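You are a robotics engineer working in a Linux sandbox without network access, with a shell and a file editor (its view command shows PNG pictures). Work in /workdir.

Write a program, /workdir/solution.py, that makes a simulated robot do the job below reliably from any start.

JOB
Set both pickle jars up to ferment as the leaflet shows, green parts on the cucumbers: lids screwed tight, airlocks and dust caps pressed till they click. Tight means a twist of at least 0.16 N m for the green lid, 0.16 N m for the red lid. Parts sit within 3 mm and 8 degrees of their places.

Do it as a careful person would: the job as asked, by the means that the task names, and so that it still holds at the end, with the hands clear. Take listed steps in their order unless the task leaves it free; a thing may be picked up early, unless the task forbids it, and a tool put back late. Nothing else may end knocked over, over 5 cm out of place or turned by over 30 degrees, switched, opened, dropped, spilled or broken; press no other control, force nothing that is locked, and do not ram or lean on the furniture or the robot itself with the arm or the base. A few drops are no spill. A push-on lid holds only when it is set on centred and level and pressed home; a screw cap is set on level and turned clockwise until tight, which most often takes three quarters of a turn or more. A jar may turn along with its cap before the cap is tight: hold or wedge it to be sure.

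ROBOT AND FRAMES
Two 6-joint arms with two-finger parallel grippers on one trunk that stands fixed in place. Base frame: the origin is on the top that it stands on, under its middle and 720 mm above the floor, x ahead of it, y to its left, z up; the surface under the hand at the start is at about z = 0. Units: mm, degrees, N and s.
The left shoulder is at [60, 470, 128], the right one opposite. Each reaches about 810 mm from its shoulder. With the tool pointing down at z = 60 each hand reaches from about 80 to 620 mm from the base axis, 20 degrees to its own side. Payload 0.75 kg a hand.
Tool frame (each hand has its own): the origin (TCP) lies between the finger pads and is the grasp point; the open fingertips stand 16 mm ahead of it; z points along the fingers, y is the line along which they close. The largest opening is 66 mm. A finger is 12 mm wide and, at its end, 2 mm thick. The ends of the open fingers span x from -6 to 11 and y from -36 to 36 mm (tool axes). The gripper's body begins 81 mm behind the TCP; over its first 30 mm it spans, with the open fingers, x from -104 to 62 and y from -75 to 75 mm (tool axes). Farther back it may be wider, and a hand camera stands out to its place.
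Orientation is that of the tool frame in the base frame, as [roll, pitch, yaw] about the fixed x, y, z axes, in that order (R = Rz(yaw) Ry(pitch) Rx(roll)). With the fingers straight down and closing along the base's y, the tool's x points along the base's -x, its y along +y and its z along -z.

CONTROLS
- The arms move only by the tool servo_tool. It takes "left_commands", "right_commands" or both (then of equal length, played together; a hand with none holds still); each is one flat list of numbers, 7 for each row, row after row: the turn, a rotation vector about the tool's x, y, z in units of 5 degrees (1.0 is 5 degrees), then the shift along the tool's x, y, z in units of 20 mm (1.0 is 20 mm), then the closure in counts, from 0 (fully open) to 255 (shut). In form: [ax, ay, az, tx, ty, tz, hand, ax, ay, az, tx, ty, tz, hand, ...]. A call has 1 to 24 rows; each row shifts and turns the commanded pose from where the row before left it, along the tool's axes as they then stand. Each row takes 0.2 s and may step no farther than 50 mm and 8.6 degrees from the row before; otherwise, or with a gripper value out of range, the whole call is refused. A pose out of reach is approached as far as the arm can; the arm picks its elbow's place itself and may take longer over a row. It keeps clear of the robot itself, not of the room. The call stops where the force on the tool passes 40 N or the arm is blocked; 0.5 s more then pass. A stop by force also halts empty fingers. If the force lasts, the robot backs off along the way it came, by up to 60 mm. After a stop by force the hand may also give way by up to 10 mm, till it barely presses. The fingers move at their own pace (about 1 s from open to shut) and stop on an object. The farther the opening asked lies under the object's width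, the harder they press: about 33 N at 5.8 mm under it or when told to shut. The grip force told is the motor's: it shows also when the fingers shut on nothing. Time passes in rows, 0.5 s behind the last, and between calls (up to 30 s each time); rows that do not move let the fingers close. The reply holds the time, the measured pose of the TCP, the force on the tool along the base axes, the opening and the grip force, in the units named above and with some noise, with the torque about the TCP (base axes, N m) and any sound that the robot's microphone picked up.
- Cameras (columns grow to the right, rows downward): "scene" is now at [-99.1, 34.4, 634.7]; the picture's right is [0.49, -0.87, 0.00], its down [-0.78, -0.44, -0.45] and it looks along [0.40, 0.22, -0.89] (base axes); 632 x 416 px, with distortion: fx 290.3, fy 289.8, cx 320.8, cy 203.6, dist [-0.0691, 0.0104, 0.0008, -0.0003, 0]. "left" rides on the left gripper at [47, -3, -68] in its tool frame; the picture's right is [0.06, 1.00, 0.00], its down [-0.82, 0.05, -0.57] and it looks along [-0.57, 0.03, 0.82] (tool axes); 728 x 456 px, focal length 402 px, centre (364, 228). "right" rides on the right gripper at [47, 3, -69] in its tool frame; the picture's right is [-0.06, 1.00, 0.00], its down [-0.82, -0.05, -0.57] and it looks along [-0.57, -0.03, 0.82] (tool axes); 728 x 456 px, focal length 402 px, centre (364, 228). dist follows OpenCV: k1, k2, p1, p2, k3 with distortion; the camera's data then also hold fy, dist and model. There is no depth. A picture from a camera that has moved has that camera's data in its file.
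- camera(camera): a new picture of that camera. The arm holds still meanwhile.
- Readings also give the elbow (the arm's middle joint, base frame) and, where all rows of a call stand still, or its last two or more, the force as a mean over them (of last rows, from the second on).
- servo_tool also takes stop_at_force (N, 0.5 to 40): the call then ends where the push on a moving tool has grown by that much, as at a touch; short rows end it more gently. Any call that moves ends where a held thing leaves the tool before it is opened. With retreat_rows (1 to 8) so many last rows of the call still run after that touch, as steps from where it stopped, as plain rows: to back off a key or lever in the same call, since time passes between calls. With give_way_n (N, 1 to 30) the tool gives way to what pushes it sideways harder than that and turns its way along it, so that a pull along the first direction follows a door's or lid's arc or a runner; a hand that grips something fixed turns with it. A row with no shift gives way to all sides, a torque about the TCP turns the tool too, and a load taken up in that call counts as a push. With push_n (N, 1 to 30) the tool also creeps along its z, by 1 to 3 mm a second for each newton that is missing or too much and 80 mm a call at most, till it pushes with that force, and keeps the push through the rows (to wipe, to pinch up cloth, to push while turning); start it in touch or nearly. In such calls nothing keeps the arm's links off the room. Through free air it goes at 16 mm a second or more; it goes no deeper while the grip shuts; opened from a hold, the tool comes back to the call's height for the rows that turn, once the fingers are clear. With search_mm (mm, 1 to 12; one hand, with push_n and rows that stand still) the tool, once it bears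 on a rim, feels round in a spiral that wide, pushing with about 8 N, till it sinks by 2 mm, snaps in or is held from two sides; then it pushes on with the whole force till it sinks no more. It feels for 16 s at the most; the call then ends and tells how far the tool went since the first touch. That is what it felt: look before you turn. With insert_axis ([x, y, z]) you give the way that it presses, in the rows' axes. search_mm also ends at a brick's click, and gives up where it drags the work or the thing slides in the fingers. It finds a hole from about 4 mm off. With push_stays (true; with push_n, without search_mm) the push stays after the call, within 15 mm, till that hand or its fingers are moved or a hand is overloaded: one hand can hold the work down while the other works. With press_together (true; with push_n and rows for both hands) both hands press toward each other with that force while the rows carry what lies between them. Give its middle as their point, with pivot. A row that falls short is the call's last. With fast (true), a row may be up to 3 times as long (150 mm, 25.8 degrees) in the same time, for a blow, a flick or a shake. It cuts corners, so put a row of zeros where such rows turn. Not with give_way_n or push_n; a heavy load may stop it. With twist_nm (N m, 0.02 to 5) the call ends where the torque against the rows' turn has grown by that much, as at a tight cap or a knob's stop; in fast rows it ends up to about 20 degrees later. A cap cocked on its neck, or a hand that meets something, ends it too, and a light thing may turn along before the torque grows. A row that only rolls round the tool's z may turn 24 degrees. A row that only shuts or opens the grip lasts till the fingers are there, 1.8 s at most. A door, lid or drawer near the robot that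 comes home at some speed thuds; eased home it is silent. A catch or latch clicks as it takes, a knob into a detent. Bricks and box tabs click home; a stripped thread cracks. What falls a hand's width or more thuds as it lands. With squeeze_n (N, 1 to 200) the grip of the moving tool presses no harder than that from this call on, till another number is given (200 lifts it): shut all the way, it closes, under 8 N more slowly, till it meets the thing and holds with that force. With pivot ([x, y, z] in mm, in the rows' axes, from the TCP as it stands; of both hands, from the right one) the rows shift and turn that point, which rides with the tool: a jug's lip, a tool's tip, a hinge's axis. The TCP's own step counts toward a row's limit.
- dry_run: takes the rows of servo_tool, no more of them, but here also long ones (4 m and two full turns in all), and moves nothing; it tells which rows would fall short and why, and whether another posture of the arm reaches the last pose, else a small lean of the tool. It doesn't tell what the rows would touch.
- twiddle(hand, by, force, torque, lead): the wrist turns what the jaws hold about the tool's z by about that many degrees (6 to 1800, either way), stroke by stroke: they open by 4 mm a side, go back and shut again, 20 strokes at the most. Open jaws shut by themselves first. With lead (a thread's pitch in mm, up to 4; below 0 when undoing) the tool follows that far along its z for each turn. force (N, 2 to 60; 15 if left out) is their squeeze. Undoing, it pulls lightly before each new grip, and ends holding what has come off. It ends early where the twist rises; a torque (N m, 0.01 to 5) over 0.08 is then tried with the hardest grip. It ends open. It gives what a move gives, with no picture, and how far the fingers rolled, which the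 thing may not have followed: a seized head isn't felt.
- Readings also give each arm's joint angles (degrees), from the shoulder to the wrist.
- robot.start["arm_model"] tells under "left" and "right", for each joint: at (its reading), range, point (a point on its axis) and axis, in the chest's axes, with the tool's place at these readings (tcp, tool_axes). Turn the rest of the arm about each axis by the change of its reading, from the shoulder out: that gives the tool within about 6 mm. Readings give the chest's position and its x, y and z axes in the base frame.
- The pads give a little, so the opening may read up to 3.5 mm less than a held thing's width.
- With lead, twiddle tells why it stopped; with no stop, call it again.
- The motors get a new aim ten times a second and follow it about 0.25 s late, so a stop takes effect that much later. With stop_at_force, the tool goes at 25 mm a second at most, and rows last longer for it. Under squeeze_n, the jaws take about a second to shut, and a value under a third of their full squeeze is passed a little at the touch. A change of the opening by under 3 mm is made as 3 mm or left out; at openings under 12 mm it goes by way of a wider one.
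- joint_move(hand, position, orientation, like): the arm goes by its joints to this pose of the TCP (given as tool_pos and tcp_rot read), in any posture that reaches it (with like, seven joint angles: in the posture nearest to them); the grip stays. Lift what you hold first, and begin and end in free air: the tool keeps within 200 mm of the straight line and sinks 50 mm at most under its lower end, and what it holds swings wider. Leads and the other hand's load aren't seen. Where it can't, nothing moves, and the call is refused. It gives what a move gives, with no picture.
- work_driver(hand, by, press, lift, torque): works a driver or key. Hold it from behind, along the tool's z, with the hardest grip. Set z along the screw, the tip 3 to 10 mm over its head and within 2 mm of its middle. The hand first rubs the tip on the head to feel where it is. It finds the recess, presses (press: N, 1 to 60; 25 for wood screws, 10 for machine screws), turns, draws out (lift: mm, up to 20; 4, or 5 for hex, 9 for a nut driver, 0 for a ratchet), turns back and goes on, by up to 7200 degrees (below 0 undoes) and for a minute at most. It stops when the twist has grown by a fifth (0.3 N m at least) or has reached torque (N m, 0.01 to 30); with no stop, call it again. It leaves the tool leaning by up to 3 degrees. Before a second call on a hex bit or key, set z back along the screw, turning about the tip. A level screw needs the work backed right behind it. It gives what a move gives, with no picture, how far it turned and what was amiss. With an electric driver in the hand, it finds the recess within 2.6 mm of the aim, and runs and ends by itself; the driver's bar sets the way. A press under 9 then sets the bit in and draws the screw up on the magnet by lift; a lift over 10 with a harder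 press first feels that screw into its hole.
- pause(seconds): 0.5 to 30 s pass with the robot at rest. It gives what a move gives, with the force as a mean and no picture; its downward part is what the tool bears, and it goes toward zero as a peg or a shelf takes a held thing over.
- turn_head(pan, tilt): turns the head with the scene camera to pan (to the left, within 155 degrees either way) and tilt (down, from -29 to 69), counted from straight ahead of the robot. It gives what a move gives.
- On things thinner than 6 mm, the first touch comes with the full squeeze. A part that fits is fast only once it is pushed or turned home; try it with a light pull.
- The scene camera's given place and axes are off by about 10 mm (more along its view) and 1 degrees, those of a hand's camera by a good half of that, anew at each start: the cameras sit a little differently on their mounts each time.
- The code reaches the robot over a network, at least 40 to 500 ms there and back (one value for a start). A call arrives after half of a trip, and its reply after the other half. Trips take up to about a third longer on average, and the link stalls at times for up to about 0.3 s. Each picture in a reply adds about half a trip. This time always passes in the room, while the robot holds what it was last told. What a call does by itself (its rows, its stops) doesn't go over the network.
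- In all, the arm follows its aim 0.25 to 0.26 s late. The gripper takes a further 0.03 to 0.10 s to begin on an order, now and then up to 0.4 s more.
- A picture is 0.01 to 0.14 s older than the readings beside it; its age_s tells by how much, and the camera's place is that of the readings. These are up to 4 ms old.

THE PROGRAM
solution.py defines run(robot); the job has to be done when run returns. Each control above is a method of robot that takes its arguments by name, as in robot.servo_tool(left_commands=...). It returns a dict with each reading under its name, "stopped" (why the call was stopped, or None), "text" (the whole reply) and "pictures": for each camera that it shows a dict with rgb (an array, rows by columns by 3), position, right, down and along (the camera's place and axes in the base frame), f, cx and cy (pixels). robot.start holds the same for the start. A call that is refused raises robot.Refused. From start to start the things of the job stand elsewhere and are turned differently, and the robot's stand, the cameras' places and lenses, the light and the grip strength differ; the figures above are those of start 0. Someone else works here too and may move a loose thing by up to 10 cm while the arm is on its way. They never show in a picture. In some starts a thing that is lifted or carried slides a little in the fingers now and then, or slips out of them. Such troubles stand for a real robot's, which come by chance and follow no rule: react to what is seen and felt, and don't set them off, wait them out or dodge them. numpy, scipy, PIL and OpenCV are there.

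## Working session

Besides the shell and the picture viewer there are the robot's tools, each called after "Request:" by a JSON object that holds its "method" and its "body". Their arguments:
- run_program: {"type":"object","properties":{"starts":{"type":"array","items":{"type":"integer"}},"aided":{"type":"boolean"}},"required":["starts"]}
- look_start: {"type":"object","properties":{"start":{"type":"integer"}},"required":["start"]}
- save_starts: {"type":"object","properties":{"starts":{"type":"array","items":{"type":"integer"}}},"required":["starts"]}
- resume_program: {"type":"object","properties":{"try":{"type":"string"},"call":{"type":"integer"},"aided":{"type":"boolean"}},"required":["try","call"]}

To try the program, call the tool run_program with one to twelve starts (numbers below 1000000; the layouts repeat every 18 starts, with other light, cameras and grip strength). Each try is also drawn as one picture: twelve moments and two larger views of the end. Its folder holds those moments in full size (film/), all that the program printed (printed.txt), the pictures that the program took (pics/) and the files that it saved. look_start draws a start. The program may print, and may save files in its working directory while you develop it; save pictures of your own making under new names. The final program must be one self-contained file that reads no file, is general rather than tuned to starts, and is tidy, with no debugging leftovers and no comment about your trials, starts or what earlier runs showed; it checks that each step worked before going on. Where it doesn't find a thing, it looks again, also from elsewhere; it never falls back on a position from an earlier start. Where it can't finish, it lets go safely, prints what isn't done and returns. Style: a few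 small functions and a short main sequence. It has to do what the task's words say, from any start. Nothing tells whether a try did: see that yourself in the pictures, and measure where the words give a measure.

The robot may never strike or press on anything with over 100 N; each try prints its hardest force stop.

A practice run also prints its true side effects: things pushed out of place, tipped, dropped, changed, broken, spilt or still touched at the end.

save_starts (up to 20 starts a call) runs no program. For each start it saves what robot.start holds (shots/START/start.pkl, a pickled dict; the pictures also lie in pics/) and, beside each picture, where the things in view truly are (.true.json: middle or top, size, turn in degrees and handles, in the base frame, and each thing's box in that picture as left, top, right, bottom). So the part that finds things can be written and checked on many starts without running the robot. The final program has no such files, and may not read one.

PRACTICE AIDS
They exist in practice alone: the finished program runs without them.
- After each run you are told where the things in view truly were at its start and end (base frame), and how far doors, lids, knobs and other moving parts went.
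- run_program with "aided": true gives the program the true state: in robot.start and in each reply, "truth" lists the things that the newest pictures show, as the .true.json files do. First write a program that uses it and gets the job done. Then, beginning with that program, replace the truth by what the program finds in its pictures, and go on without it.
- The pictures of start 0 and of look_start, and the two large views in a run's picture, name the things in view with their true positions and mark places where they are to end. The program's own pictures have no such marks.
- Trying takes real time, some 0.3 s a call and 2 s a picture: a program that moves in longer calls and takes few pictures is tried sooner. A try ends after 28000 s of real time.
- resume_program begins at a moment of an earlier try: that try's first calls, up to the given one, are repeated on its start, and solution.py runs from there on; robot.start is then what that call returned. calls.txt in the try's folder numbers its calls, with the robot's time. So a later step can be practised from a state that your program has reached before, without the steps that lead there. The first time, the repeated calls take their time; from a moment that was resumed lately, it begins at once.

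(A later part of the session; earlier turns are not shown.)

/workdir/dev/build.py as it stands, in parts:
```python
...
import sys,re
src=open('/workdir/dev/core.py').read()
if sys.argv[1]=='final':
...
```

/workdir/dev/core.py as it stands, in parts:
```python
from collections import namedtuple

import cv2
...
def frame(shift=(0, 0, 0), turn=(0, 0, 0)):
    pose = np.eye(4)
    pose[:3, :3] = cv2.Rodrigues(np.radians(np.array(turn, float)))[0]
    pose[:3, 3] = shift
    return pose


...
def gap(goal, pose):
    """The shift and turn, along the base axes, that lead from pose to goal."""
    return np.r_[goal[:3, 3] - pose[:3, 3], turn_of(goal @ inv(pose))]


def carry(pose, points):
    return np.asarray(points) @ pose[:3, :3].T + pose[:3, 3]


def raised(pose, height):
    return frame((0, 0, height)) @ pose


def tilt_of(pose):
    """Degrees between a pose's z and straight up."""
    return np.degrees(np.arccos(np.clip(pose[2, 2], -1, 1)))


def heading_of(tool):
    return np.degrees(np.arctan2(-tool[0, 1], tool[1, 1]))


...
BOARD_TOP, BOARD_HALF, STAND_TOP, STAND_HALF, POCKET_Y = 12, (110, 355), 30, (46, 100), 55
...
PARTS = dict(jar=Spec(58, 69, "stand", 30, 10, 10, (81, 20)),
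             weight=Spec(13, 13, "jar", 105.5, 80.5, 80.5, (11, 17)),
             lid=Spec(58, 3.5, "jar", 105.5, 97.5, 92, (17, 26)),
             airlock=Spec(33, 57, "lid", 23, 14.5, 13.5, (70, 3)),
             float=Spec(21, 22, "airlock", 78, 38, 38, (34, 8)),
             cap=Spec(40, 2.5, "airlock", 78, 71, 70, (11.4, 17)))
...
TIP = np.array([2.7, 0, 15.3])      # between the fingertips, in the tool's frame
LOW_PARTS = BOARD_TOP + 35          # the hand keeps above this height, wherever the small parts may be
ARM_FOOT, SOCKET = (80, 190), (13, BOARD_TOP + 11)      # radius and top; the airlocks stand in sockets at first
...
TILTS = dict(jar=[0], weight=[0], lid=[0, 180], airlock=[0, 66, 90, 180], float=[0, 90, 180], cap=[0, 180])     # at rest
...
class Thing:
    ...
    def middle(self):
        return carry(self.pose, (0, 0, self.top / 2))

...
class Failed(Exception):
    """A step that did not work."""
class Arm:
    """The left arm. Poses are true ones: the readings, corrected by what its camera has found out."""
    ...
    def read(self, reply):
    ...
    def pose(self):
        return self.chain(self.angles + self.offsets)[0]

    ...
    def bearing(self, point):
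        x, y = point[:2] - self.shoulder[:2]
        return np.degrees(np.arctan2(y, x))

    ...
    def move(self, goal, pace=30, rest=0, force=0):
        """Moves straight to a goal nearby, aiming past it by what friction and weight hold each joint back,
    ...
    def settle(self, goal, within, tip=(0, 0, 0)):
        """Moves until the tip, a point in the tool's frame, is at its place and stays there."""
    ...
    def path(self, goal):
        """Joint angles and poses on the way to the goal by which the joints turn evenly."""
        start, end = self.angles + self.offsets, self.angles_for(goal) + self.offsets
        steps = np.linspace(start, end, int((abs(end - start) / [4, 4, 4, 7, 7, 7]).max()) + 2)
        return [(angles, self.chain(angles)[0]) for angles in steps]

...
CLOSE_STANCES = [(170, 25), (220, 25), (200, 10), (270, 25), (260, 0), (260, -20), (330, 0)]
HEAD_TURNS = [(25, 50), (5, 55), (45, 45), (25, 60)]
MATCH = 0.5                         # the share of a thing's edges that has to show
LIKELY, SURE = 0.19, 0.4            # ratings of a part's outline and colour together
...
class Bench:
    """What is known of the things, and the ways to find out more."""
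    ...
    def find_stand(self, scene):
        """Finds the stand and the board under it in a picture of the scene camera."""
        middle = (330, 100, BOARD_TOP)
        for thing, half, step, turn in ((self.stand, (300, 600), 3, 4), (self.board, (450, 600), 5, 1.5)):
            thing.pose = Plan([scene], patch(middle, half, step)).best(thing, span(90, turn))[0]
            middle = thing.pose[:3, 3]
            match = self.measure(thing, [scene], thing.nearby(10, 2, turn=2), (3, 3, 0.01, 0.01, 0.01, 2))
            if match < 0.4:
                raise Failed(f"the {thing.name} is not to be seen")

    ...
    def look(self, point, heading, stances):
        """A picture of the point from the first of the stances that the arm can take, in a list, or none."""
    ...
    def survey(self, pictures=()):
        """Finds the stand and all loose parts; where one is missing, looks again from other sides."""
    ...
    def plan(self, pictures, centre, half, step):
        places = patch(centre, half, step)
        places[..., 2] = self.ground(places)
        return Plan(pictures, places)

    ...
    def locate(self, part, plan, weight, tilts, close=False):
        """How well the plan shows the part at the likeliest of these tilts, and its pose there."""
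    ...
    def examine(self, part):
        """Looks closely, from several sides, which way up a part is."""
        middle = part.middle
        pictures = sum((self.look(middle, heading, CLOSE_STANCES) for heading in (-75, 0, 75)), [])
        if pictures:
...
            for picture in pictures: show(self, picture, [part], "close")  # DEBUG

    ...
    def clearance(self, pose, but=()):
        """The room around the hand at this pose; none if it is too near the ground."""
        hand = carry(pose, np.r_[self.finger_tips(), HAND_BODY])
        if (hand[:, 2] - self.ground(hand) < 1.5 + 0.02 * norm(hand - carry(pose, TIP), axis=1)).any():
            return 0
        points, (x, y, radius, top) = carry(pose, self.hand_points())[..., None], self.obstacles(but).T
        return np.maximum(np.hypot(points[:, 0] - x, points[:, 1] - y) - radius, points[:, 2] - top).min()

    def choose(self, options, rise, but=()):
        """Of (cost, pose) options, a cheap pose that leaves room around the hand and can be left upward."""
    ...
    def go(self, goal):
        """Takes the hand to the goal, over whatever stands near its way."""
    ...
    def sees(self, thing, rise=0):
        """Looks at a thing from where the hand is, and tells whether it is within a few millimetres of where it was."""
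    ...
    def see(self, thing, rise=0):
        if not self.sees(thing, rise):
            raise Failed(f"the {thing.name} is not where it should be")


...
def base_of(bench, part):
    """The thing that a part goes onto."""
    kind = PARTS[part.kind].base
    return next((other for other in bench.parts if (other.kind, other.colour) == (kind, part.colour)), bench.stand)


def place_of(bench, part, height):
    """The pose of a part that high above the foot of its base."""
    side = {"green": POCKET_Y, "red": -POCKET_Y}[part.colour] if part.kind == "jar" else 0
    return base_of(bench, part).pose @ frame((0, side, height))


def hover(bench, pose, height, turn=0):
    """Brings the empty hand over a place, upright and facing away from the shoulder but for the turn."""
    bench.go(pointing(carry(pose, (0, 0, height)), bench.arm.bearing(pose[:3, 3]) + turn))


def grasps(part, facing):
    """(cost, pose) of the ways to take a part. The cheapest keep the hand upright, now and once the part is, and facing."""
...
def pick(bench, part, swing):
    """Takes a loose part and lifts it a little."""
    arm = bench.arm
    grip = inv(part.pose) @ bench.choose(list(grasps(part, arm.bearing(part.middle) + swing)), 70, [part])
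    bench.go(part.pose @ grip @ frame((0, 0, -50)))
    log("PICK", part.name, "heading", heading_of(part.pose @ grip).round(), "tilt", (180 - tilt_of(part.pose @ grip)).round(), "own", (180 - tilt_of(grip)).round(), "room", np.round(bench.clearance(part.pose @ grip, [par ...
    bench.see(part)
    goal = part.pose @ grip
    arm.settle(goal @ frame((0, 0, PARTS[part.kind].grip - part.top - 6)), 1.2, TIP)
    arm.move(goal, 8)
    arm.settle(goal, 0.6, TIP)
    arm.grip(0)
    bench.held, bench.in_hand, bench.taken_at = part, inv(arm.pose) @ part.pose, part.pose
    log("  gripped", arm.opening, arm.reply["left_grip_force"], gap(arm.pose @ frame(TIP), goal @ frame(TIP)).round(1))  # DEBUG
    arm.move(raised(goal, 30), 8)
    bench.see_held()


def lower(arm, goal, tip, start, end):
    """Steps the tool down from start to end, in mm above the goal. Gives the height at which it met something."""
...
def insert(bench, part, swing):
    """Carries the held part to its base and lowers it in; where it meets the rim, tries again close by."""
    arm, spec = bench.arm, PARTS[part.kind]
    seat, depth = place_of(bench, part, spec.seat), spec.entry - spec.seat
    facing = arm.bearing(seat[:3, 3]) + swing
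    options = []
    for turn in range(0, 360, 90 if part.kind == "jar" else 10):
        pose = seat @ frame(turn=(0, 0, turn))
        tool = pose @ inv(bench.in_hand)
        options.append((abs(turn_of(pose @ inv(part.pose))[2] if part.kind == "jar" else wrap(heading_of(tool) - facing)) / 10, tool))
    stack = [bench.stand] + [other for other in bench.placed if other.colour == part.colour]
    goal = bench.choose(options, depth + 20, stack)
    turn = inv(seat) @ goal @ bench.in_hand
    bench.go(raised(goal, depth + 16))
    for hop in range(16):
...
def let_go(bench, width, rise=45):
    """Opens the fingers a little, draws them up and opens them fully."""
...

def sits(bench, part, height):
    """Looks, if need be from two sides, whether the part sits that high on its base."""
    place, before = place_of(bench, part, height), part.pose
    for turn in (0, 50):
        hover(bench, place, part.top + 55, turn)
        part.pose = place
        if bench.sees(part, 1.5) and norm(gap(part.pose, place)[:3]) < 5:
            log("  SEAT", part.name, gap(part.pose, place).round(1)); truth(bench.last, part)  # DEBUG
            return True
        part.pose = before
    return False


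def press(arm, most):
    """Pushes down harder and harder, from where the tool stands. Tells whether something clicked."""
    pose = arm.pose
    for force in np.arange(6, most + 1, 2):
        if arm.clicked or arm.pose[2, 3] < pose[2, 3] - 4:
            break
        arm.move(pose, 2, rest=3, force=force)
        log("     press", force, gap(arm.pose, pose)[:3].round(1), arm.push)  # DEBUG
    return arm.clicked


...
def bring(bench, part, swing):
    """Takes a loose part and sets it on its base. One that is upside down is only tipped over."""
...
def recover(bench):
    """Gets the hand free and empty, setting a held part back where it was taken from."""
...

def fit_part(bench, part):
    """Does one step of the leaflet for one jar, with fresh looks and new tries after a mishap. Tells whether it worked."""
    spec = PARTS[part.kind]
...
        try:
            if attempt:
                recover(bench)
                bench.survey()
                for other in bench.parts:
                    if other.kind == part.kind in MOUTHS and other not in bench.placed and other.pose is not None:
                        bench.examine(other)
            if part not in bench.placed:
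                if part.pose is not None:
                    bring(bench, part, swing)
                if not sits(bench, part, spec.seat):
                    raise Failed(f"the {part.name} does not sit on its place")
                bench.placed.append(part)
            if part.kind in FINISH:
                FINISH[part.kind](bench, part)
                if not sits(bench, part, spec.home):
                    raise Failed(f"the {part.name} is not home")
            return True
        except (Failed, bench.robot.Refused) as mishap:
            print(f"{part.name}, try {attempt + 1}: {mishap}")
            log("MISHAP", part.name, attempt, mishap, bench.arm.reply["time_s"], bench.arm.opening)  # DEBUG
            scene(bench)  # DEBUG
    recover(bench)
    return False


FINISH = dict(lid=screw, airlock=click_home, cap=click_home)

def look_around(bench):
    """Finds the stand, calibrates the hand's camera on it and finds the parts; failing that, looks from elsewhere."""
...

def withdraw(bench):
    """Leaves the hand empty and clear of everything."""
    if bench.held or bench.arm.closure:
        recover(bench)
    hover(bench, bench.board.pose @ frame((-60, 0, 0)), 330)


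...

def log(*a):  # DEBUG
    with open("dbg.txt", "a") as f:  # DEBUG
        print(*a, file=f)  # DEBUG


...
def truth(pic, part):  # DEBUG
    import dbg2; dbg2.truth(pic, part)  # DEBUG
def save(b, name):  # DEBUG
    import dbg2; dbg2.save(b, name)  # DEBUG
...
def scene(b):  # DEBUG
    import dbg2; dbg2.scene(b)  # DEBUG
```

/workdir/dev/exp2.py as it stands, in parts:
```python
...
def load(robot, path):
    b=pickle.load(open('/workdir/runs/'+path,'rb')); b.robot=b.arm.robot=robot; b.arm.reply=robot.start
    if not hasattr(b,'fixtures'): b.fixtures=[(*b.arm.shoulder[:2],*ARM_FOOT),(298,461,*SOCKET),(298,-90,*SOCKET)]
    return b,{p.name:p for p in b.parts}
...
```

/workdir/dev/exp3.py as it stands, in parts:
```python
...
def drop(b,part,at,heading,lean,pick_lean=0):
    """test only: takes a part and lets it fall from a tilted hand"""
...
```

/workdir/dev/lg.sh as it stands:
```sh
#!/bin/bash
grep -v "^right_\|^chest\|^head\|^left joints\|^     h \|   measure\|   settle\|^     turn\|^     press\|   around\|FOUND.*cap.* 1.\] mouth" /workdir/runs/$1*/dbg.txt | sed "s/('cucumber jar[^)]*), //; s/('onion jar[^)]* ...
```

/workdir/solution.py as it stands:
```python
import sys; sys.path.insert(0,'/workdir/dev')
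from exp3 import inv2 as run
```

Request:
{"method": "resume_program", "body": {"try": "025_start134", "call": 579, "aided": true}}

```text
start 134: the program ran to its end; ended at 1467 s after 497 calls; force stops 1, the hardest at 48 N; side effects: none; picture: runs/040_start134/film.png
truly, at the start (base frame, mm): cucumber jar middle [320.0, 365.0, 65.0], turned -90.0 degrees; pickle weight middle [225.0, 255.0, 24.0], turned -90.0 degrees; airlock float middle [220.0, 503.0, 29.0], turned -90.0 degrees; onion jar middle [320.0, 5.0, 65.0], turned -90.0 degrees; pickle weight middle [225.0, 115.0, 24.0], turned -90.0 degrees; airlock float middle [220.0, -133.0, 29.0], turned -90.0 degrees; green lid middle [226.0, 345.0, 24.0], turned -90.0 degrees; green airlock middle [295.0, 460.0, 51.0], turned -90.0 degrees; green dust cap middle [220.0, 433.0, 18.0], turned -90.0 degrees; red lid middle [226.0, 25.0, 24.0], turned -90.0 degrees; red airlock middle [295.0, -90.0, 51.0], turned -90.0 degrees; red dust cap middle [220.0, -63.0, 18.0], turned -90.0 degrees; teal gym shorts middle [409.0, -324.0, 34.0], its own corners (two of the hem, then the upper outer ends) [[363.0, -314.0, 1.0], [372.0, -443.0, 1.0], [476.0, -442.0, 5.0], [502.0, -294.0, 2.0]], the middle of its top edge [429.0, -400.0, 1.0], 18% lying open; jar stand middle [330.0, 185.0, 27.0], turned -90.0 degrees; pickling leaflet middle [576.0, 518.0, 133.0], turned -92.0 degrees; pickling board middle [300.0, 185.0, 11.0], turned -90.0 degrees
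truly, at the end (base frame, mm): cucumber jar middle [328.0, 241.0, 75.0], turned -93.0 degrees; airlock float middle [330.0, 242.0, 182.0], turned 17.0 degrees; onion jar middle [328.0, 131.0, 75.0], turned -93.0 degrees; airlock float middle [220.0, -133.0, 29.0], turned -90.0 degrees; green lid middle [328.0, 241.0, 126.0], turned 111.0 degrees; green airlock middle [328.0, 241.0, 166.0], turned -131.0 degrees; green dust cap middle [309.0, 427.0, 18.0], turned -79.0 degrees; red lid middle [328.0, 131.0, 126.0], turned 163.0 degrees; red airlock middle [328.0, 131.0, 166.0], turned -81.0 degrees; red dust cap middle [220.0, -63.0, 18.0], turned -90.0 degrees; teal gym shorts middle [409.0, -324.0, 34.0], its own corners (two of the hem, then the upper outer ends) [[363.0, -314.0, 1.0], [372.0, -443.0, 1.0], [476.0, -442.0, 5.0], [502.0, -294.0, 2.0]], the middle of its top edge [429.0, -400.0, 1.0], 18% lying open; jar stand middle [328.0, 186.0, 27.0], turned -90.0 degrees; pickling board middle [300.0, 185.0, 11.0], turned -90.0 degrees; pickling leaflet middle [576.0, 518.0, 133.0], turned -92.0 degrees
green float, try 1: the green float is not where it should be
True
green cap, try 1: the green cap is not where it should be
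green cap, try 2: the green cap was upside down
green cap, try 3: the hand finds no way to get there
green cap, try 4: the hand finds no way to get there
green cap, try 5: the hand finds no way to get there
green cap, try 6: the hand finds no way to get there
green cap, try 7: the hand finds no way to get there
green cap, try 8: the hand finds no way to get there
False
```

```bash
cd /workdir; dev/lg.sh 040 170 | grep -v "FOUND.*red\|SCENE\|^ *h \|TRUTH" | cut -c1-150 | grep -v "FOUND.*float" | head -70;  grep SCENE runs/040*/dbg.txt | grep -o "green dust cap[^)]*" | tr '\n' ' '; grep -m2 SCENE runs/040*/dbg.txt | grep -o "airlock float[^)]*"
```

```text
PICK green float heading 105.0 tilt 42.0 own 42.0 room 11.0
   AT green float [222.32 502.35  11.78] 0.94
  gripped 20.4 31.0 [-0.1  0.4  1.1  0.   0.1 -0.1]
   in hand [19.57 -0.45 35.42] [-38.4   0.8 -42.6] 20.4
      STOP stopped in row 11 (left hand): the force on the tool passed its limit at 48 N (the readings are from after the stop); the commanded pose is
drop failed stopped in row 11 (left hand): the force on the tool passed its limit at 48 N (the readings are from after the stop); the commanded pose i
DROPPED green float
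=== STEP green float time 750.2
   AT green airlock [332.81 241.23 127.24] 0.9
PICK green float heading 15.0 tilt 0.0 own 0.0 room 15.0
   AT green float [227.19 498.85  11.65] 0.24
MISHAP green float 0 the green float is not where it should be 765.0 66.0
   AT green airlock [332.55 241.44 127.33] 0.93
PICK green float heading -82.0 tilt 38.0 own 52.0 room 12.0
   AT green float [337.07 335.3   21.75] 1.0
  gripped 20.0 31.1 [-0.2 -0.4 -1.   0.1 -0.3 -0.6]
   in hand [-16.6    0.24  23.74] [ 45.2  -0.4 -35.3] 20.0
   in hand [-16.66   0.18  23.84] [ 45.3  -0.2 -35.1] 20.0
   in hand [-16.65   0.21  23.82] [ 45.3  -0.2 -35.1] 20.0
   AT green float [334.59 242.96 165.  ] 0.78
  SEAT green float [ 0.9  0.1 -0.3 -0.   0.  -0. ]
PICK green cap heading -120.0 tilt 42.0 own 42.0 room 11.0
   AT green cap [223.16 436.1   11.47] 0.64
  gripped 39.9 30.8 [-0.6 -0.  -0.7  0.1  0.2 -0. ]
   in hand [ 4.73  0.15 19.94] [-38.5  -0.3 -42.4] 39.9
DROPPED green cap
=== STEP green cap time 915.7
   AT green airlock [332.72 241.26 127.31] 0.89
PICK green cap heading -15.0 tilt 0.0 own 0.0 room 23.0
   AT green cap [216.83 429.33  11.8 ] 0.04
MISHAP green cap 0 the green cap is not where it should be 929.4 66.0
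FOUND green cap [307.5 418.6  16.8] [-0. -0. -1.] mouth 0.38 0.63 0.9
PICK green cap heading 75.0 tilt 45.0 own 135.0 room 15.0
   AT green cap [306.91 421.18  21.86] 0.88
  gripped 38.6 31.6 [ 1.4 -0.1  0.3  0.  -0.2 -0.1]
   in hand [10.13  0.03 15.25] [-39.6   0.1  41.4] 38.6
MISHAP green cap 1 the green cap was upside down 1049.6 65.6
FOUND green cap [311.5 428.   16.9] [ 0.  0. -1.] mouth -0.38 0.46 0.63
   AT green airlock [332.78 241.22 127.21] 0.9
MISHAP green cap 2 the hand finds no way to get there 1120.2 65.6
FOUND green cap [311.8 428.   17.2] [-0. -0. -1.] mouth -0.27 0.45 0.65
   AT green airlock [332.57 241.41 127.2 ] 0.89
MISHAP green cap 3 the hand finds no way to get there 1188.1 65.6
FOUND green cap [311.7 428.   17.3] [-0.  0. -1.] mouth -0.42 0.45 0.63
   AT green airlock [332.64 241.42 127.29] 0.92
MISHAP green cap 4 the hand finds no way to get there 1256.5 65.6
FOUND green cap [311.6 428.2  17.5] [-0.  0. -1.] mouth -0.28 0.45 0.65
   AT green airlock [332.75 241.39 127.16] 0.9
MISHAP green cap 5 the hand finds no way to get there 1325.0 65.6
FOUND green cap [311.6 428.   17.1] [-0.  0. -1.] mouth -0.45 0.46 0.66
   AT green airlock [332.48 241.96 127.49] 0.89
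MISHAP green cap 6 the hand finds no way to get there 1393.7 65.6
FOUND green cap [311.6 427.4  17. ] [-0.  0. -1.] mouth -0.48 0.45 0.62
   AT green airlock [332.62 241.33 127.2 ] 0.88
MISHAP green cap 7 the hand finds no way to get there 1461.4 65.6
green dust cap', [220, 433, 18], 0 green dust cap', [220, 433, 18], 0 green dust cap', [305, 418, 18], 180 green dust cap', [305, 418, 18], 180 green dust cap', [309, 427, 18], 0 green dust cap', [309, 427, 18], 0 green dust cap', [309, 427, 18], 0 green dust cap', [309, 427, 18], 0 green dust cap', [309, 427, 18], 0 green dust cap', [309, 427, 18], 0 green dust cap', [309, 427, 18], 0 airlock float', [331, 351, 23], 90
airlock float', [220, -133, 29], 0
airlock float', [331, 351, 23], 90
airlock float', [220, -133, 29], 0
```

```bash
cd /workdir && python - <<'EOF'
s=open('dev/core.py').read()
s=s.replace("< 1.5 + 0.02 * norm(hand - carry(pose, TIP), axis=1)).any():","< 0.04 * norm(hand - carry(pose, TIP), axis=1) - 1.2).any():")
open('dev/core.py','w').write(s)
EOF
cat > /tmp/g.py <<'EOF'
import sys,pickle,glob; sys.path.insert(0,'/workdir/dev')
import core; from core import *
core.Arm.meets_itself=lambda s,p:False
for f in sorted(glob.glob('/workdir/runs/025*/state_green_jar.pkl'))[:12:3]:
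    b=pickle.load(open(f,'rb')); b.fixtures=[(*b.arm.shoulder[:2],*ARM_FOOT),(298,461,*SOCKET),(298,-90,*SOCKET)]; b.arm.limits[4,0]=15
    for dz in (0,-1.5):
        out=[]; P=list(b.parts); old=[p.pose for p in P]
        for p in P:
            p.pose=raised(p.pose,dz)
            try:
                g=b.choose(list(grasps(p,b.arm.bearing(p.middle))),70,[p]); out.append('%s%s %d/%d/%d'%(p.colour[0],p.kind[:3],heading_of(g)-b.arm.bearing(p.middle),round(180-tilt_of(g)),b.clearance(g,[p])))
            except Failed: out.append(p.name+' NOWAY')
            p.pose=place_of(b,p,PARTS[p.kind].home)
        for p,o in zip(P,old): p.pose=o
        print(f[-28:-20],dz,' '.join(out))
EOF
python /tmp/g.py; grep -n " 49\.[0-9] s" runs/025_start134/calls.txt
```

```text
start105 0 gjar 20/0/34 rjar -29/0/51 gwei 36/10/11 rwei -100/0/9 glid 50/0/18 rlid -5/0/19 gair 0/0/45 rair 6/17/37 gflo 0/0/14 rflo 0/17/28 gcap -3/0/14 rcap -2/0/28
start105 -1.5 gjar 20/0/34 rjar -29/0/51 gwei 36/10/10 rwei -100/0/9 glid 50/0/18 rlid -5/0/19 gair 0/0/44 rair 6/17/36 gflo 0/0/14 rflo 0/17/28 gcap -3/0/14 rcap -2/0/28
start131 0 gjar 21/0/34 rjar -29/0/51 gwei 38/10/11 rwei -99/0/8 glid 52/0/19 rlid -5/0/19 gair 1/0/46 rair 7/17/37 gflo 2/0/14 rflo 0/17/33 gcap -2/0/17 rcap -1/0/28
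start131 -1.5 gjar 21/0/34 rjar -29/0/51 gwei 38/10/10 rwei -99/0/8 glid 52/0/19 rlid -5/0/19 gair 1/0/44 rair 7/17/37 gflo 2/0/14 rflo 0/17/31 gcap -2/0/17 rcap -1/0/28
start134 0 gjar 20/0/34 rjar -29/0/51 gwei 217/0/9 rwei -10/0/6 glid 51/0/19 rlid -5/0/20 gair 1/0/45 rair 7/17/35 gflo 2/0/14 rflo 0/17/31 gcap -2/0/23 rcap -1/0/25
start134 -1.5 gjar 20/0/34 rjar -29/0/50 gwei 217/0/9 rwei -100/0/8 glid 51/0/19 rlid -5/0/20 gair 1/0/44 rair 7/17/35 gflo 2/0/14 rflo 0/17/31 gcap -2/0/23 rcap -1/0/25
start137 0 gjar 22/0/32 rjar -29/0/50 gwei 38/10/11 rwei -99/0/9 glid 52/0/19 rlid -5/0/19 gair 1/0/45 rair 7/17/36 gflo 2/0/12 rflo 0/17/33 gcap -1/0/13 rcap -1/0/31
start137 -1.5 gjar 22/0/32 rjar -29/0/50 gwei 38/10/10 rwei -99/0/9 glid 52/0/19 rlid -5/0/19 gair 1/0/44 rair 7/17/36 gflo 2/0/12 rflo 0/17/31 gcap -1/0/13 rcap -1/0/31
31:31 49.7 s servo_tool
32:32 49.7 s camera
```

```bash
cd /workdir && cat >> dev/exp3.py <<'EOF'
def neck(robot):
    b,P=load(robot,'025_start134/state_green_jar.pkl'); arm=b.arm; arm.limits[4,0]=15
    part=P['green jar']
    grip=inv(part.pose)@b.choose(list(grasps(part,arm.bearing(part.middle))),70,[part])
    b.go(part.pose@grip@frame((0,0,-50))); b.see(part); goal=part.pose@grip
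    arm.settle(raised(goal,22),0.6,TIP); arm.grip(0); log('neck grip',arm.opening)
    b.held,b.in_hand,b.taken_at=part,inv(goal)@part.pose,part.pose
    arm.move(raised(goal,22+35),8); scene(b)
    recover(b); scene(b)
    save(b,'green jar'); print(fit_part(b,part))
    drop(b,P['green weight'],(265,255,150),-10,10)
    save(b,'green weight'); print(fit_part(b,P['green weight']))
EOF
sed -i 's/import .* as run/import neck as run/' solution.py; grep -h "PICK.*weight" runs/025*/dbg.txt | cut -c1-70 | sort | uniq -c
```

```text
      2 PICK green weight tool [  0.   0. 165.] room 10.0
      2 PICK green weight tool [  0.  -0. -90.] room 7.0
      1 PICK green weight tool [ -0.   0. 165.] room 10.0
      2 PICK green weight tool [ -0.   0. 165.] room 9.0
      1 PICK green weight tool [ -1. -10. -15.] room 11.0
      4 PICK green weight tool [ -1. -10. -15.] room 12.0
      2 PICK red weight tool [   0.   -0. -165.] room 9.0
      1 PICK red weight tool [   0.   -0. -180.] room 10.0
      2 PICK red weight tool [  -0.    0. -165.] room 10.0
      1 PICK red weight tool [  -0.    0. -165.] room 9.0
      2 PICK red weight tool [  -0.   -0. -165.] room 10.0
      1 PICK red weight tool [  -0.   -0. -165.] room 8.0
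      1 PICK red weight tool [  -0.   -0. -165.] room 9.0
      1 PICK red weight tool [  0.   0. -75.] room 7.0
      1 PICK red weight tool [ -0.  -0. -75.] room 7.0
```

Request:
{"method": "resume_program", "body": {"try": "025_start134", "call": 31, "aided": true}}

```text
start 134: the program ran to its end; ended at 255 s after 173 calls; force stops 0; side effects: none; picture: runs/041_start134/film.png
truly, at the start (base frame, mm): cucumber jar middle [320.0, 365.0, 65.0], turned -90.0 degrees; pickle weight middle [225.0, 255.0, 24.0], turned -90.0 degrees; airlock float middle [220.0, 503.0, 29.0], turned -90.0 degrees; onion jar middle [320.0, 5.0, 65.0], turned -90.0 degrees; pickle weight middle [225.0, 115.0, 24.0], turned -90.0 degrees; airlock float middle [220.0, -133.0, 29.0], turned -90.0 degrees; green lid middle [226.0, 345.0, 24.0], turned -90.0 degrees; green airlock middle [295.0, 460.0, 51.0], turned -90.0 degrees; green dust cap middle [220.0, 433.0, 18.0], turned -90.0 degrees; red lid middle [226.0, 25.0, 24.0], turned -90.0 degrees; red airlock middle [295.0, -90.0, 51.0], turned -90.0 degrees; red dust cap middle [220.0, -63.0, 18.0], turned -90.0 degrees; teal gym shorts middle [409.0, -324.0, 34.0], its own corners (two of the hem, then the upper outer ends) [[363.0, -314.0, 1.0], [372.0, -443.0, 1.0], [476.0, -442.0, 5.0], [502.0, -294.0, 2.0]], the middle of its top edge [429.0, -400.0, 1.0], 18% lying open; jar stand middle [330.0, 185.0, 27.0], turned -90.0 degrees; pickling leaflet middle [576.0, 518.0, 133.0], turned -92.0 degrees; pickling board middle [300.0, 185.0, 11.0], turned -90.0 degrees
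truly, at the end (base frame, mm): cucumber jar middle [329.0, 240.0, 75.0], turned -90.0 degrees; pickle weight middle [332.0, 241.0, 114.0], turned 69.0 degrees; airlock float middle [220.0, 503.0, 29.0], turned -90.0 degrees; onion jar middle [320.0, 5.0, 65.0], turned -90.0 degrees; pickle weight middle [225.0, 115.0, 24.0], turned -90.0 degrees; airlock float middle [220.0, -133.0, 29.0], turned -90.0 degrees; green lid middle [226.0, 345.0, 24.0], turned -90.0 degrees; green airlock middle [295.0, 460.0, 51.0], turned -90.0 degrees; green dust cap middle [220.0, 433.0, 18.0], turned -90.0 degrees; red lid middle [226.0, 25.0, 24.0], turned -90.0 degrees; red airlock middle [295.0, -90.0, 51.0], turned -90.0 degrees; red dust cap middle [220.0, -63.0, 18.0], turned -90.0 degrees; jar stand middle [330.0, 185.0, 27.0], turned -90.0 degrees; pickling board middle [300.0, 185.0, 11.0], turned -90.0 degrees; teal gym shorts middle [409.0, -324.0, 34.0], its own corners (two of the hem, then the upper outer ends) [[363.0, -314.0, 1.0], [372.0, -443.0, 1.0], [476.0, -442.0, 5.0], [502.0, -294.0, 2.0]], the middle of its top edge [429.0, -400.0, 1.0], 18% lying open; pickling leaflet middle [576.0, 518.0, 133.0], turned -92.0 degrees
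True
green weight, try 1: the green weight is not where it should be
True
```

```bash
cd /workdir && dev/lg.sh 041 200 | grep -v "FOUND.*\(red\|cap\|float\|air\|lid\)\|SCENE" | cut -c1-200; grep SCENE runs/041*/dbg.txt | grep -o "\(cucumber jar\|pickle weight\)[^)]*" | tr '\n' ' '; grep -h -A1 "SEAT.*weight" runs/025*/dbg.txt | grep -v "^--" | cut -c1-200 | sed "s/('stand[^)]*)//; s/('board[^)]*)//"
```

```text
   AT green jar [323.95 365.81  11.97] 0.9
neck grip 50.7
   in hand [  2.87  -0.98 104.26] [ -0.1   0.6 -57.3] 50.7
=== STEP green jar time 85.4
   AT stand [332.86 185.15  12.18] 0.93
PICK green jar heading -1.0 tilt 0.0 own 0.0 room 35.0
   AT green jar [325.47 366.48  11.68] 0.85
  gripped 57.8 31.1 [ 0.3 -0.3 -0.9  0.1  0.2  0. ]
   in hand [ 3.74 -0.43 82.38] [ -0.4   0.4 -57.3] 57.8
   in hand [ 3.76 -0.46 82.39] [ -0.5   0.4 -57.3] 57.8
   AT green jar [333.27 240.22  22.57] 0.94
  SEAT green jar [ 0.1  0.1  0.4 -0.   0.   0.1]
    TRUTH [('jar', [329.0, 240.0, 75.0], -90.0, 0)]
PICK green weight heading 165.0 tilt 0.0 own 0.0 room 9.0
   AT green weight [227.05 254.12  12.1 ] 0.89
  gripped 12.3 31.1 [ 0.2  0.5 -0.7  0.1 -0.2 -0.1]
   in hand [ 3.2   0.1  26.38] [  0.1  -0.3 -57.3] 12.3
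      HEARD thud
DROPPED green weight
=== STEP green weight time 161.7
   AT green jar [333.   240.13  21.77] 0.9
PICK green weight heading -15.0 tilt 10.0 own 10.0 room 12.0
   AT green weight [222.12 250.11  12.1 ] 0.14
MISHAP green weight 0 the green weight is not where it should be 168.8 66.0
FOUND green weight [259.4 256.7  23.3] [-0.  0.  1.] mouth 0.00 0.66 0.86
   AT green jar [332.84 240.12  21.15] 0.88
PICK green weight heading -15.0 tilt 17.0 own 17.0 room 16.0
   AT green weight [261.02 255.75  11.87] 0.75
  gripped 12.3 31.0 [ 0.9  0.8 -0.5 -0.1  0.1  0. ]
   in hand [ 6.28  0.06 27.26] [-16.3  -0.1 -54.9] 12.2
   in hand [ 6.27  0.05 27.28] [-16.3  -0.1 -54.9] 12.2
   AT green weight [335.7  240.66 102.05] 0.73
  SEAT green weight [ 2.9  0.5  0.4 -0.  -0.   0. ]
    TRUTH [('jar', [329.0, 240.0, 75.0], -90.0, 0), ('weight', [332.0, 241.0, 114.0], 69.0, 0)]
cucumber jar', [319, 367, 96], 1 pickle weight', [225, 255, 24], 0 pickle weight', [225, 115, 24], 0 cucumber jar', [321, 366, 65], 0 pickle weight', [225, 255, 24], 0 pickle weight', [225, 115, 24], 0 cucumber jar', [329, 240, 75], 0 pickle weight', [258, 256, 24], 0 pickle weight', [225, 115, 24], 0 cucumber jar', [329, 240, 75], 0 pickle weight', [258, 256, 24], 0 pickle weight', [225, 115, 24], 0   SEAT green weight [ 0.9 -0.5  0.4  0.  -0.  -0.1]
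    TRUTH [('jar', [330.0, 240.0, 75.0], -90.0, 0), ('weight', [331.0, 239.0, 114.0], -123.0, 0)]
  SEAT red weight [ 0.5 -0.3  0.3 -0.  -0.   0.2]
    TRUTH [('jar', [330.0, 131.0, 75.0], -90.0, 0), ('weight', [330.0, 131.0, 114.0], 19.0, 0)]
  SEAT green weight [ 1.   0.3  0.3  0.   0.  -0.1]
    TRUTH [('jar', [330.0, 241.0, 75.0], -90.0, 0), ('weight', [331.0, 241.0, 114.0], -116.0, 0)]
  SEAT red weight [-0.2  0.6  0.7  0.   0.  -0.1]
    TRUTH [('jar', [330.0, 131.0, 75.0], -90.0, 0), ('weight', [330.0, 131.0, 114.0], 21.0, 0)]
  SEAT green weight [ 0.8 -0.8 -0.2 -0.  -0.   0.1]
    TRUTH [('jar', [330.0, 240.0, 75.0], -90.0, 0), ('weight', [331.0, 239.0, 114.0], 59.0, 0)]
  SEAT red weight [ 0.2 -0.4  0.7  0.  -0.  -0.1]
    TRUTH [('jar', [331.0, 130.0, 75.0], -90.0, 0), ('weight', [331.0, 130.0, 114.0], 39.0, 0)]
  SEAT green weight [ 0.4 -0.5  0.2  0.  -0.  -0.1]
    TRUTH [('jar', [331.0, 240.0, 75.0], -90.0, 0), ('weight', [331.0, 240.0, 114.0], 54.0, 0)]
  SEAT red weight [ 0.8 -0.4  0.5  0.  -0.  -0.1]
    TRUTH [('jar', [330.0, 131.0, 75.0], -90.0, 0), ('weight', [331.0, 130.0, 114.0], 20.0, 0)]
  SEAT green weight [-0.6 -0.2  0.1  0.   0.  -0.1]
    TRUTH [('jar', [330.0, 239.0, 75.0], -90.0, 0), ('weight', [329.0, 240.0, 114.0], -39.0, 0)]
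  SEAT red weight [ 0.1  0.5  0.5  0.   0.  -0.1]
    TRUTH [('jar', [331.0, 130.0, 75.0], -90.0, 0), ('weight', [331.0, 131.0, 114.0], 22.0, 0)]
  SEAT green weight [ 1.1 -0.7  0.3  0.   0.  -0.1]
    TRUTH [('jar', [329.0, 240.0, 75.0], -90.0, 0), ('weight', [330.0, 239.0, 114.0], -120.0, 0)]
  SEAT red weight [-0.8  1.5  1.  -0.  -0.  -0. ]
    TRUTH [('jar', [329.0, 131.0, 75.0], -90.0, 0), ('weight', [329.0, 132.0, 113.0], 21.0, 0)]
  SEAT green weight [-0.1  0.2 -0.2  0.   0.  -0. ]
    TRUTH [('jar', [330.0, 240.0, 75.0], -90.0, 0), ('weight', [329.0, 240.0, 114.0], 69.0, 0)]
  SEAT red weight [ 0.2  0.4  0.9  0.  -0.  -0.1]
    TRUTH [('jar', [329.0, 130.0, 75.0], -90.0, 0), ('weight', [329.0, 130.0, 114.0], -71.0, 0)]
  SEAT green weight [ 0.7 -0.9  0.3  0.  -0.   0. ]
    TRUTH [('jar', [330.0, 240.0, 75.0], -90.0, 0), ('weight', [331.0, 239.0, 114.0], -39.0, 0)]
  SEAT red weight [ 1.4 -2.   0.4  0.  -0.  -0.1]
    TRUTH [('jar', [330.0, 130.0, 75.0], -89.0, 0), ('weight', [331.0, 128.0, 114.0], 22.0, 0)]
  SEAT green weight [ 0.1 -0.2  0.4  0.   0.  -0.1]
    TRUTH [('jar', [330.0, 239.0, 75.0], -90.0, 0), ('weight', [330.0, 239.0, 114.0], 60.0, 0)]
  SEAT red weight [-0.3 -1.3  0.1  0.  -0.   0. ]
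    TRUTH [('jar', [330.0, 130.0, 75.0], -90.0, 0), ('weight', [329.0, 129.0, 114.0], 21.0, 0)]
  SEAT green weight [ 1.8 -0.1 -0.  -0.  -0.   0. ]
    TRUTH [('jar', [329.0, 240.0, 75.0], -90.0, 0), ('weight', [331.0, 239.0, 114.0], -120.0, 0)]
  SEAT red weight [-0.9  0.1  0.3  0.  -0.  -0.1]
    TRUTH [('jar', [330.0, 130.0, 75.0], -90.0, 0), ('weight', [329.0, 130.0, 114.0], -69.0, 0)]
  SEAT green weight [ 0.8 -0.4  0.2  0.   0.   0. ]
    TRUTH [('jar', [329.0, 241.0, 75.0], -90.0, 0), ('weight', [330.0, 241.0, 114.0], -125.0, 0)]
  SEAT red weight [ 0.8 -0.2  0.3  0.   0.   0. ]
    TRUTH [('jar', [330.0, 131.0, 75.0], -90.0, 0), ('weight', [330.0, 130.0, 114.0], 22.0, 0)]
  SEAT green weight [ 0.7 -1.  -0.3  0.  -0.   0.1]
    TRUTH [('jar', [330.0, 240.0, 75.0], -90.0, 0), ('weight', [330.0, 239.0, 114.0], 59.0, 0)]
  SEAT red weight [ 0.   0.4  0.6  0.   0.  -0.1]
    TRUTH [('jar', [330.0, 130.0, 75.0], -90.0, 0), ('weight', [330.0, 131.0, 114.0], 21.0, 0)]
```

```bash
cd /workdir && tail -32 runs/041*/dbg.txt | cut -c1-120 | grep -v "measure\|TRUTH"; for d in runs/025*; do awk '/=== STEP/{w=($4=="weight")} w&&/^     h /{a=b;b=$0} w&&/SEAT/{print a " | " b " | " $0}' $d/dbg.txt | tr -s ' ' | cut -c1-130; done
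```

```text
   settle 1 [-0.31  0.14 -0.01  0.16 -0.09  0.01]
  gripped 12.3 31.0 [ 0.9  0.8 -0.5 -0.1  0.1  0. ]
   in hand [ 6.28  0.06 27.26] [-16.3  -0.1 -54.9] 12.2
   in hand [ 6.27  0.05 27.28] [-16.3  -0.1 -54.9] 12.2
   around [('stand', 0.75), ('jar', 0.72)]
   settle 3 [-0.56  0.    0.59 -0.05  0.03  0.03]
     h 30.1 [ 0.4 -0.2 29.8] 0.76
     h 28.3 [ 0.2 -0.1 27.9] 0.81
     h 26.4 [ 0.1  0.1 26.8] 0.4
     h 24.6 [-0.3 -0.7 23.2] 0.17
     h 22.7 [-0.2 -0.5 22.6] 1.18
     h 20.9 [-0.1 -0.7 21.5] 1.45
     h 19.0 [-0.1 -0.6 19.3] 1.27
     h 17.1 [ 0.4 -1.  16.9] 1.5
     h 15.3 [ 0.3 -0.7 15.1] 1.62
     h 13.4 [ 0.5 -1.  13.2] 1.74
     h 11.6 [-0.4 -0.6 11. ] 1.4
     h 9.7 [ 0.1 -0.7 10.2] 1.61
     h 7.9 [ 0.3 -0.5  7.8] 1.77
     h 6.0 [-0.1 -0.4  5.9] 1.72
     h 4.1 [-0.1 -0.5  4.5] 1.35
     h 2.3 [ 0.3 -0.9  1.9] 1.78
     h 0.4 [ 0.3 -0.8  1.2] 3.68
     h -1.4 [ 0.4 -0.9  1.2] 7.58
   AT green weight [335.7  240.66 102.05] 0.73
  SEAT green weight [ 2.9  0.5  0.4 -0.  -0.   0. ]
 h 0.4 [ 0.1 -0.6 0.6] 2.25 | h -1.4 [ 0.5 -1.1 0.5] 5.79 | SEAT green weight [ 0.9 -0.5 0.4 0. -0. -0.1]
 h -1.4 [ 0.2 -0.4 0.8] 5.09 | h -3.3 [ 0.4 -0.6 0.7] 11.58 | SEAT red weight [ 0.5 -0.3 0.3 -0. -0. 0.2]
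 h 0.4 [ 0.4 -0.3 0.6] 1.72 | h -1.4 [ 0.8 -0.5 0.3] 6.13 | SEAT green weight [ 1. 0.3 0.3 0. 0. -0.1]
 h 0.4 [-0.2 -0.3 1.4] 1.48 | h -1.4 [-0. -0.4 0.3] 8.16 | SEAT red weight [-0.2 0.6 0.7 0. 0. -0.1]
 h -1.4 [ 0.9 -0. 0.3] 1.6 | h -3.3 [ 1. -0.2 -0.1] 10.59 | SEAT green weight [ 0.8 -0.8 -0.2 -0. -0. 0.1]
 h -1.4 [ 0.5 -0.5 0.2] 2.91 | h -3.3 [ 0.5 -0.7 0.1] 9.05 | SEAT red weight [ 0.2 -0.4 0.7 0. -0. -0.1]
 h 0.4 [-0.2 -0.6 0.7] 1.83 | h -1.4 [-0. -0.8 0.1] 6.5 | SEAT green weight [ 0.4 -0.5 0.2 0. -0. -0.1]
 h 0.4 [ 0.4 -0.7 0.4] 1.26 | h -1.4 [ 0.3 -0.7 0.1] 5.75 | SEAT red weight [ 0.8 -0.4 0.5 0. -0. -0.1]
 h 0.4 [-0. -0. 1.6] 1.12 | h -1.4 [ 0.2 -0.3 -0.3] 5.98 | SEAT green weight [-0.6 -0.2 0.1 0. 0. -0.1]
 h -1.4 [ 1.3 -0.3 0.5] 1.26 | h -3.3 [ 1. -0.5 -0.1] 7.95 | SEAT red weight [ 0.1 0.5 0.5 0. 0. -0.1]
 h 0.4 [ 0.8 -0.3 0.4] 2.47 | h -1.4 [ 1.1 -0.5 0.3] 9.36 | SEAT green weight [ 1.1 -0.7 0.3 0. 0. -0.1]
 h 0.4 [0.8 1. 1. ] 1.46 | h -1.4 [0.7 0.4 0.5] 6.42 | SEAT red weight [-0.8 1.5 1. -0. -0. -0. ]
 h 0.4 [-0.4 -0.7 0.3] 3.16 | h -1.4 [-0.2 -0.8 0.1] 10.94 | SEAT green weight [-0.1 0.2 -0.2 0. 0. -0. ]
 h -1.4 [0.1 0.2 0.7] 4.63 | h -3.3 [0.4 0.2 0.7] 7.2 | SEAT red weight [ 0.2 0.4 0.9 0. -0. -0.1]
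 h 0.4 [ 0.3 -0.5 1.9] 1.61 | h -1.4 [ 0.3 -0.9 0.2] 8.11 | SEAT green weight [ 0.7 -0.9 0.3 0. -0. 0. ]
 h -1.4 [0.4 0.1 0.4] 3.55 | h -3.3 [ 1.1 -0.7 0.5] 8.15 | SEAT red weight [ 1.4 -2. 0.4 0. -0. -0.1]
 h 0.4 [ 0.2 -0.2 1.1] 0.37 | h -1.4 [-0. -0.1 0.2] 5.63 | SEAT green weight [ 0.1 -0.2 0.4 0. 0. -0.1]
 h -1.4 [-0.5 -0.6 0.5] 4.94 | h -3.3 [ 0. -1. 0.4] 7.03 | SEAT red weight [-0.3 -1.3 0.1 0. -0. 0. ]
 h -1.4 [ 0.6 -0.1 0.1] 4.09 | h -3.3 [ 1.2 -0.6 -0. ] 11.98 | SEAT green weight [ 1.8 -0.1 -0. -0. -0. 0. ]
 h -1.4 [-0.1 0.2 0.4] 1.19 | h -3.3 [ 0.1 -0.2 0. ] 6.64 | SEAT red weight [-0.9 0.1 0.3 0. -0. -0.1]
 h 0.4 [-0.2 0.4 1.3] 1.73 | h -1.4 [ 0.4 -0.5 0.4] 9.2 | SEAT green weight [ 0.8 -0.4 0.2 0. 0. 0. ]
 h 0.4 [-0.4 -0.1 1.2] 0.79 | h -1.4 [ 0.1 -1. 0.6] 7.5 | SEAT red weight [ 0.8 -0.2 0.3 0. 0. 0. ]
 h 0.4 [ 0.9 -0.5 0.6] 1.44 | h -1.4 [ 0.8 -0.7 0.5] 6.05 | SEAT green weight [ 0.7 -1. -0.3 0. -0. 0.1]
 h -1.4 [ 0. 0.2 -0. ] 1.33 | h -3.3 [ 0.2 -0.2 -0.2] 7.74 | SEAT red weight [ 0. 0.4 0.6 0. 0. -0.1]
```

```bash
cd /workdir && cp dev/core.py dev/core_041.py && python - <<'EOF'
s=open('dev/core.py').read()
def rep(a,b):
    global s
    assert s.count(a)==1,(s.count(a),a)
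    s=s.replace(a,b)
def between(a,b,new):
    global s
    i=s.index(a); j=s.index(b,i); s=s[:i]+new+s[j:]
rep('''    arm = bench.arm
    grip = inv(part.pose) @ bench.choose(list(grasps(part, arm.bearing(part.middle) + swing)), 70, [part])
''','''    arm, spec = bench.arm, PARTS[part.kind]
    in_jar = part.kind == "weight" and part.pose[2, 3] > LOW_PARTS
    options = list(grasps(part, arm.bearing(part.middle) + swing))
    grip = inv(part.pose) @ bench.choose(options, 70, [part] + [base_of(bench, part)] * in_jar)
''')
rep('''    goal = part.pose @ grip
    arm.settle(goal @ frame((0, 0, PARTS[part.kind].grip - part.top - 6)), 1.2, TIP)
''','''    if in_jar:
        arm.grip(spec.width + 7)
    goal = part.pose @ grip
    arm.settle(goal @ frame((0, 0, spec.grip - part.top - 6)), 1.2, TIP)
''')
between('def sits(','def press(','''def find_on_base(bench, part, height):
    """Looks, if need be from other sides, for the part about that high on its base."""
    place = place_of(bench, part, height)
    for turn, rise in ((0, 1.5), (50, 1.5), (-30, 9)):
        part.pose = place
        hover(bench, place, part.top + 55, turn)
        if bench.sees(part, rise):
            log("  SEAT", part.name, gap(part.pose, place).round(1)); truth(bench.last, part)  # DEBUG
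            return
    raise Failed(f"the {part.name} is not to be seen on its place")


def sits(bench, part, height, play=5):
    """Whether the part was last seen that high on its base, and within so much play of its middle."""
    miss = gap(part.pose, place_of(bench, part, height))[:3]
    return norm(miss) < 5 and norm(miss[:2]) < play


''')
between('def fit_part(','FINISH =','''def seat(bench, part, swing):
    """Brings a part to its base until it is seen to sit there. A weight has nothing that centres it."""
    height = PARTS[part.kind].seat
    if part.pose is None:
        find_on_base(bench, part, height)
    for play in (1.7, 1.7, 2, 2.5, 3):
        if sits(bench, part, height, play if part.kind == "weight" else 5):
            return
        bring(bench, part, swing)
        find_on_base(bench, part, height)
    raise Failed(f"the {part.name} does not sit on its place")


def look_again(bench, kind):
    """Finds all things afresh, and looks closely at the loose parts of this kind."""
    bench.survey()
    for part in bench.parts:
        if part.kind == kind != "jar" and part not in bench.placed and part.pose is not None:
            bench.examine(part)


def fit_part(bench, part):
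    """Does one step of the leaflet for one jar, with fresh looks and new tries after a mishap. Tells whether it worked."""
    home = PARTS[part.kind].home
    for attempt, swing in enumerate((0, 0, 0, 45, -45, 90, -90, 0)):
        try:
            if attempt:
                recover(bench)
                look_again(bench, part.kind)
            if part not in bench.placed:
                seat(bench, part, swing)
                bench.placed.append(part)
            if part.kind in FINISH:
                FINISH[part.kind](bench, part)
                find_on_base(bench, part, home)
            if sits(bench, part, home):
                return True
            raise Failed(f"the {part.name} is not home")
        except (Failed, bench.robot.Refused) as mishap:
            print(f"{part.name}, try {attempt + 1}: {mishap}")
            log("MISHAP", part.name, attempt, mishap, bench.arm.reply["time_s"], bench.arm.opening)  # DEBUG
            scene(bench)  # DEBUG
    recover(bench)
    return False


''')
open('dev/core.py','w').write(s)
EOF
sed -n '/^def screw/,/^def set_down/p' dev/core.py | head -5; grep -n "seat, depth = \|seat = \| seat @\|inv(seat)\|seat\[" dev/core.py
```

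```text
def screw(bench, lid):
    """Turns the lid clockwise, stroke by stroke, until it takes well over the twist that is asked for."""
    arm, twists, firm = bench.arm, [], 0
    for _ in range(4):
        def grasp():
962:    seat, depth = place_of(bench, part, spec.seat), spec.entry - spec.seat
963:    facing = arm.bearing(seat[:3, 3]) + swing
966:        pose = seat @ frame(turn=(0, 0, turn))
971:    turn = inv(seat) @ goal @ bench.in_hand
```

```bash
cd /workdir && python - <<'EOF'
s=open('dev/core.py').read()
def rep(a,b):
    global s
    assert s.count(a)==1,(s.count(a),a)
    s=s.replace(a,b)
def between(a,b,new):
    global s
    i=s.index(a); j=s.index(b,i); s=s[:i]+new+s[j:]
rep("def seat(bench, part, swing):","def put_on(bench, part, swing):")
rep("                seat(bench, part, swing)","                put_on(bench, part, swing)")
rep("    home = PARTS[part.kind].home\n","    home, bench.arm.sounds = PARTS[part.kind].home, \"\"\n")
rep('''        middle = part.middle
        pictures = sum((self.look(middle, heading, CLOSE_STANCES) for heading in (-75, 0, 75)), [])
        if pictures:
            _, part.pose = self.locate(part, self.plan(pictures, middle, (90, 90), 1), 1, TILTS[part.kind], True)
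''','''        middle, before = part.middle, part.pose
        pictures = sum((self.look(middle, heading, CLOSE_STANCES) for heading in (-75, 0, 75)), [])
        if pictures:
            rating, pose = self.locate(part, self.plan(pictures, middle, (90, 90), 1), 1, TILTS[part.kind], close=True)
            part.pose = pose if rating > LIKELY else before
''')
between('def withdraw(','def log(*a)','''def give_up(bench):
    """Lowers what the hand still holds until it rests on something, and lets go."""
    arm = bench.arm
    with suppress(Failed, bench.robot.Refused):
        if bench.held and arm.holds:
            lower(arm, arm.pose, TIP, 0, -arm.pose[2, 3])
        let_go(bench, arm.opening + 7)


def run(robot):
    bench = Bench(robot)
    to_do = list(bench.parts)
    try:
        look_around(bench)
        for part in bench.parts:
            save(bench, part.name)  # DEBUG
            is_next = part is next(other for other in to_do if other.colour == part.colour)
            if is_next and fit_part(bench, part):
                to_do.remove(part)
        hover(bench, bench.board.pose, 330)
    except (Failed, robot.Refused) as mishap:
        print("Stopped:", mishap)
        give_up(bench)
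    print("Not done: " + ", ".join(part.name for part in to_do) if to_do else "Both jars are set up.")


''')
rep("from collections import namedtuple\n",'''"""Sets both pickle jars up to ferment: jars into the stand, then weights, lids, airlocks, floats and dust caps.

The left arm does all the work. Its readings are some millimetres off, so it first calibrates its joints and its
camera on the stand. Things are found and measured by laying their known edges on those in the pictures. Each part is
looked at before it is gripped, in the fingers and on its place; after a mishap everything is looked for afresh.
"""
from collections import namedtuple
from contextlib import suppress
''')
rep('''        middle = (330, 100, BOARD_TOP)
        for thing, half, step, turn in ((self.stand, (300, 600), 3, 4), (self.board, (450, 600), 5, 1.5)):
''','''        middle, half = WORK_AREA
        for thing, half, step, turn in ((self.stand, half, 3, 4), (self.board, (450, 600), 5, 1.5)):
''')
rep("HEAD_TURNS =","WORK_AREA = (330, 100, BOARD_TOP), (300, 600)       # middle and half size of the table within the left arm's reach\nHEAD_TURNS =")
open('dev/core.py','w').write(s)
EOF
cat >> dev/exp3.py <<'EOF'
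def wei(robot):
    b,P=load(robot,'025_start134/state_green_jar.pkl'); arm=b.arm; arm.limits[4,0]=15
    print(fit_part(b,P['green jar']))
    jar=P['green jar']; w=P['green weight']; see=b.see; n=[0]
    def biased(t,rise=0):
        see(t,rise)
        if t is jar and n[0]<2: t.pose=frame([(1.5,1.5,0),(-2,1,0)][n[0]])@t.pose; n[0]+=1
    b.see=biased
    fob=core.find_on_base
    def f(b,p,h):
        hover(b,place_of(b,p,105),55); see(jar,1.5); fob(b,p,h)
    core.find_on_base=f
    print(fit_part(b,w))
EOF
sed -i 's/import .* as run/import wei as run/' solution.py
```

```text
(no output)
```

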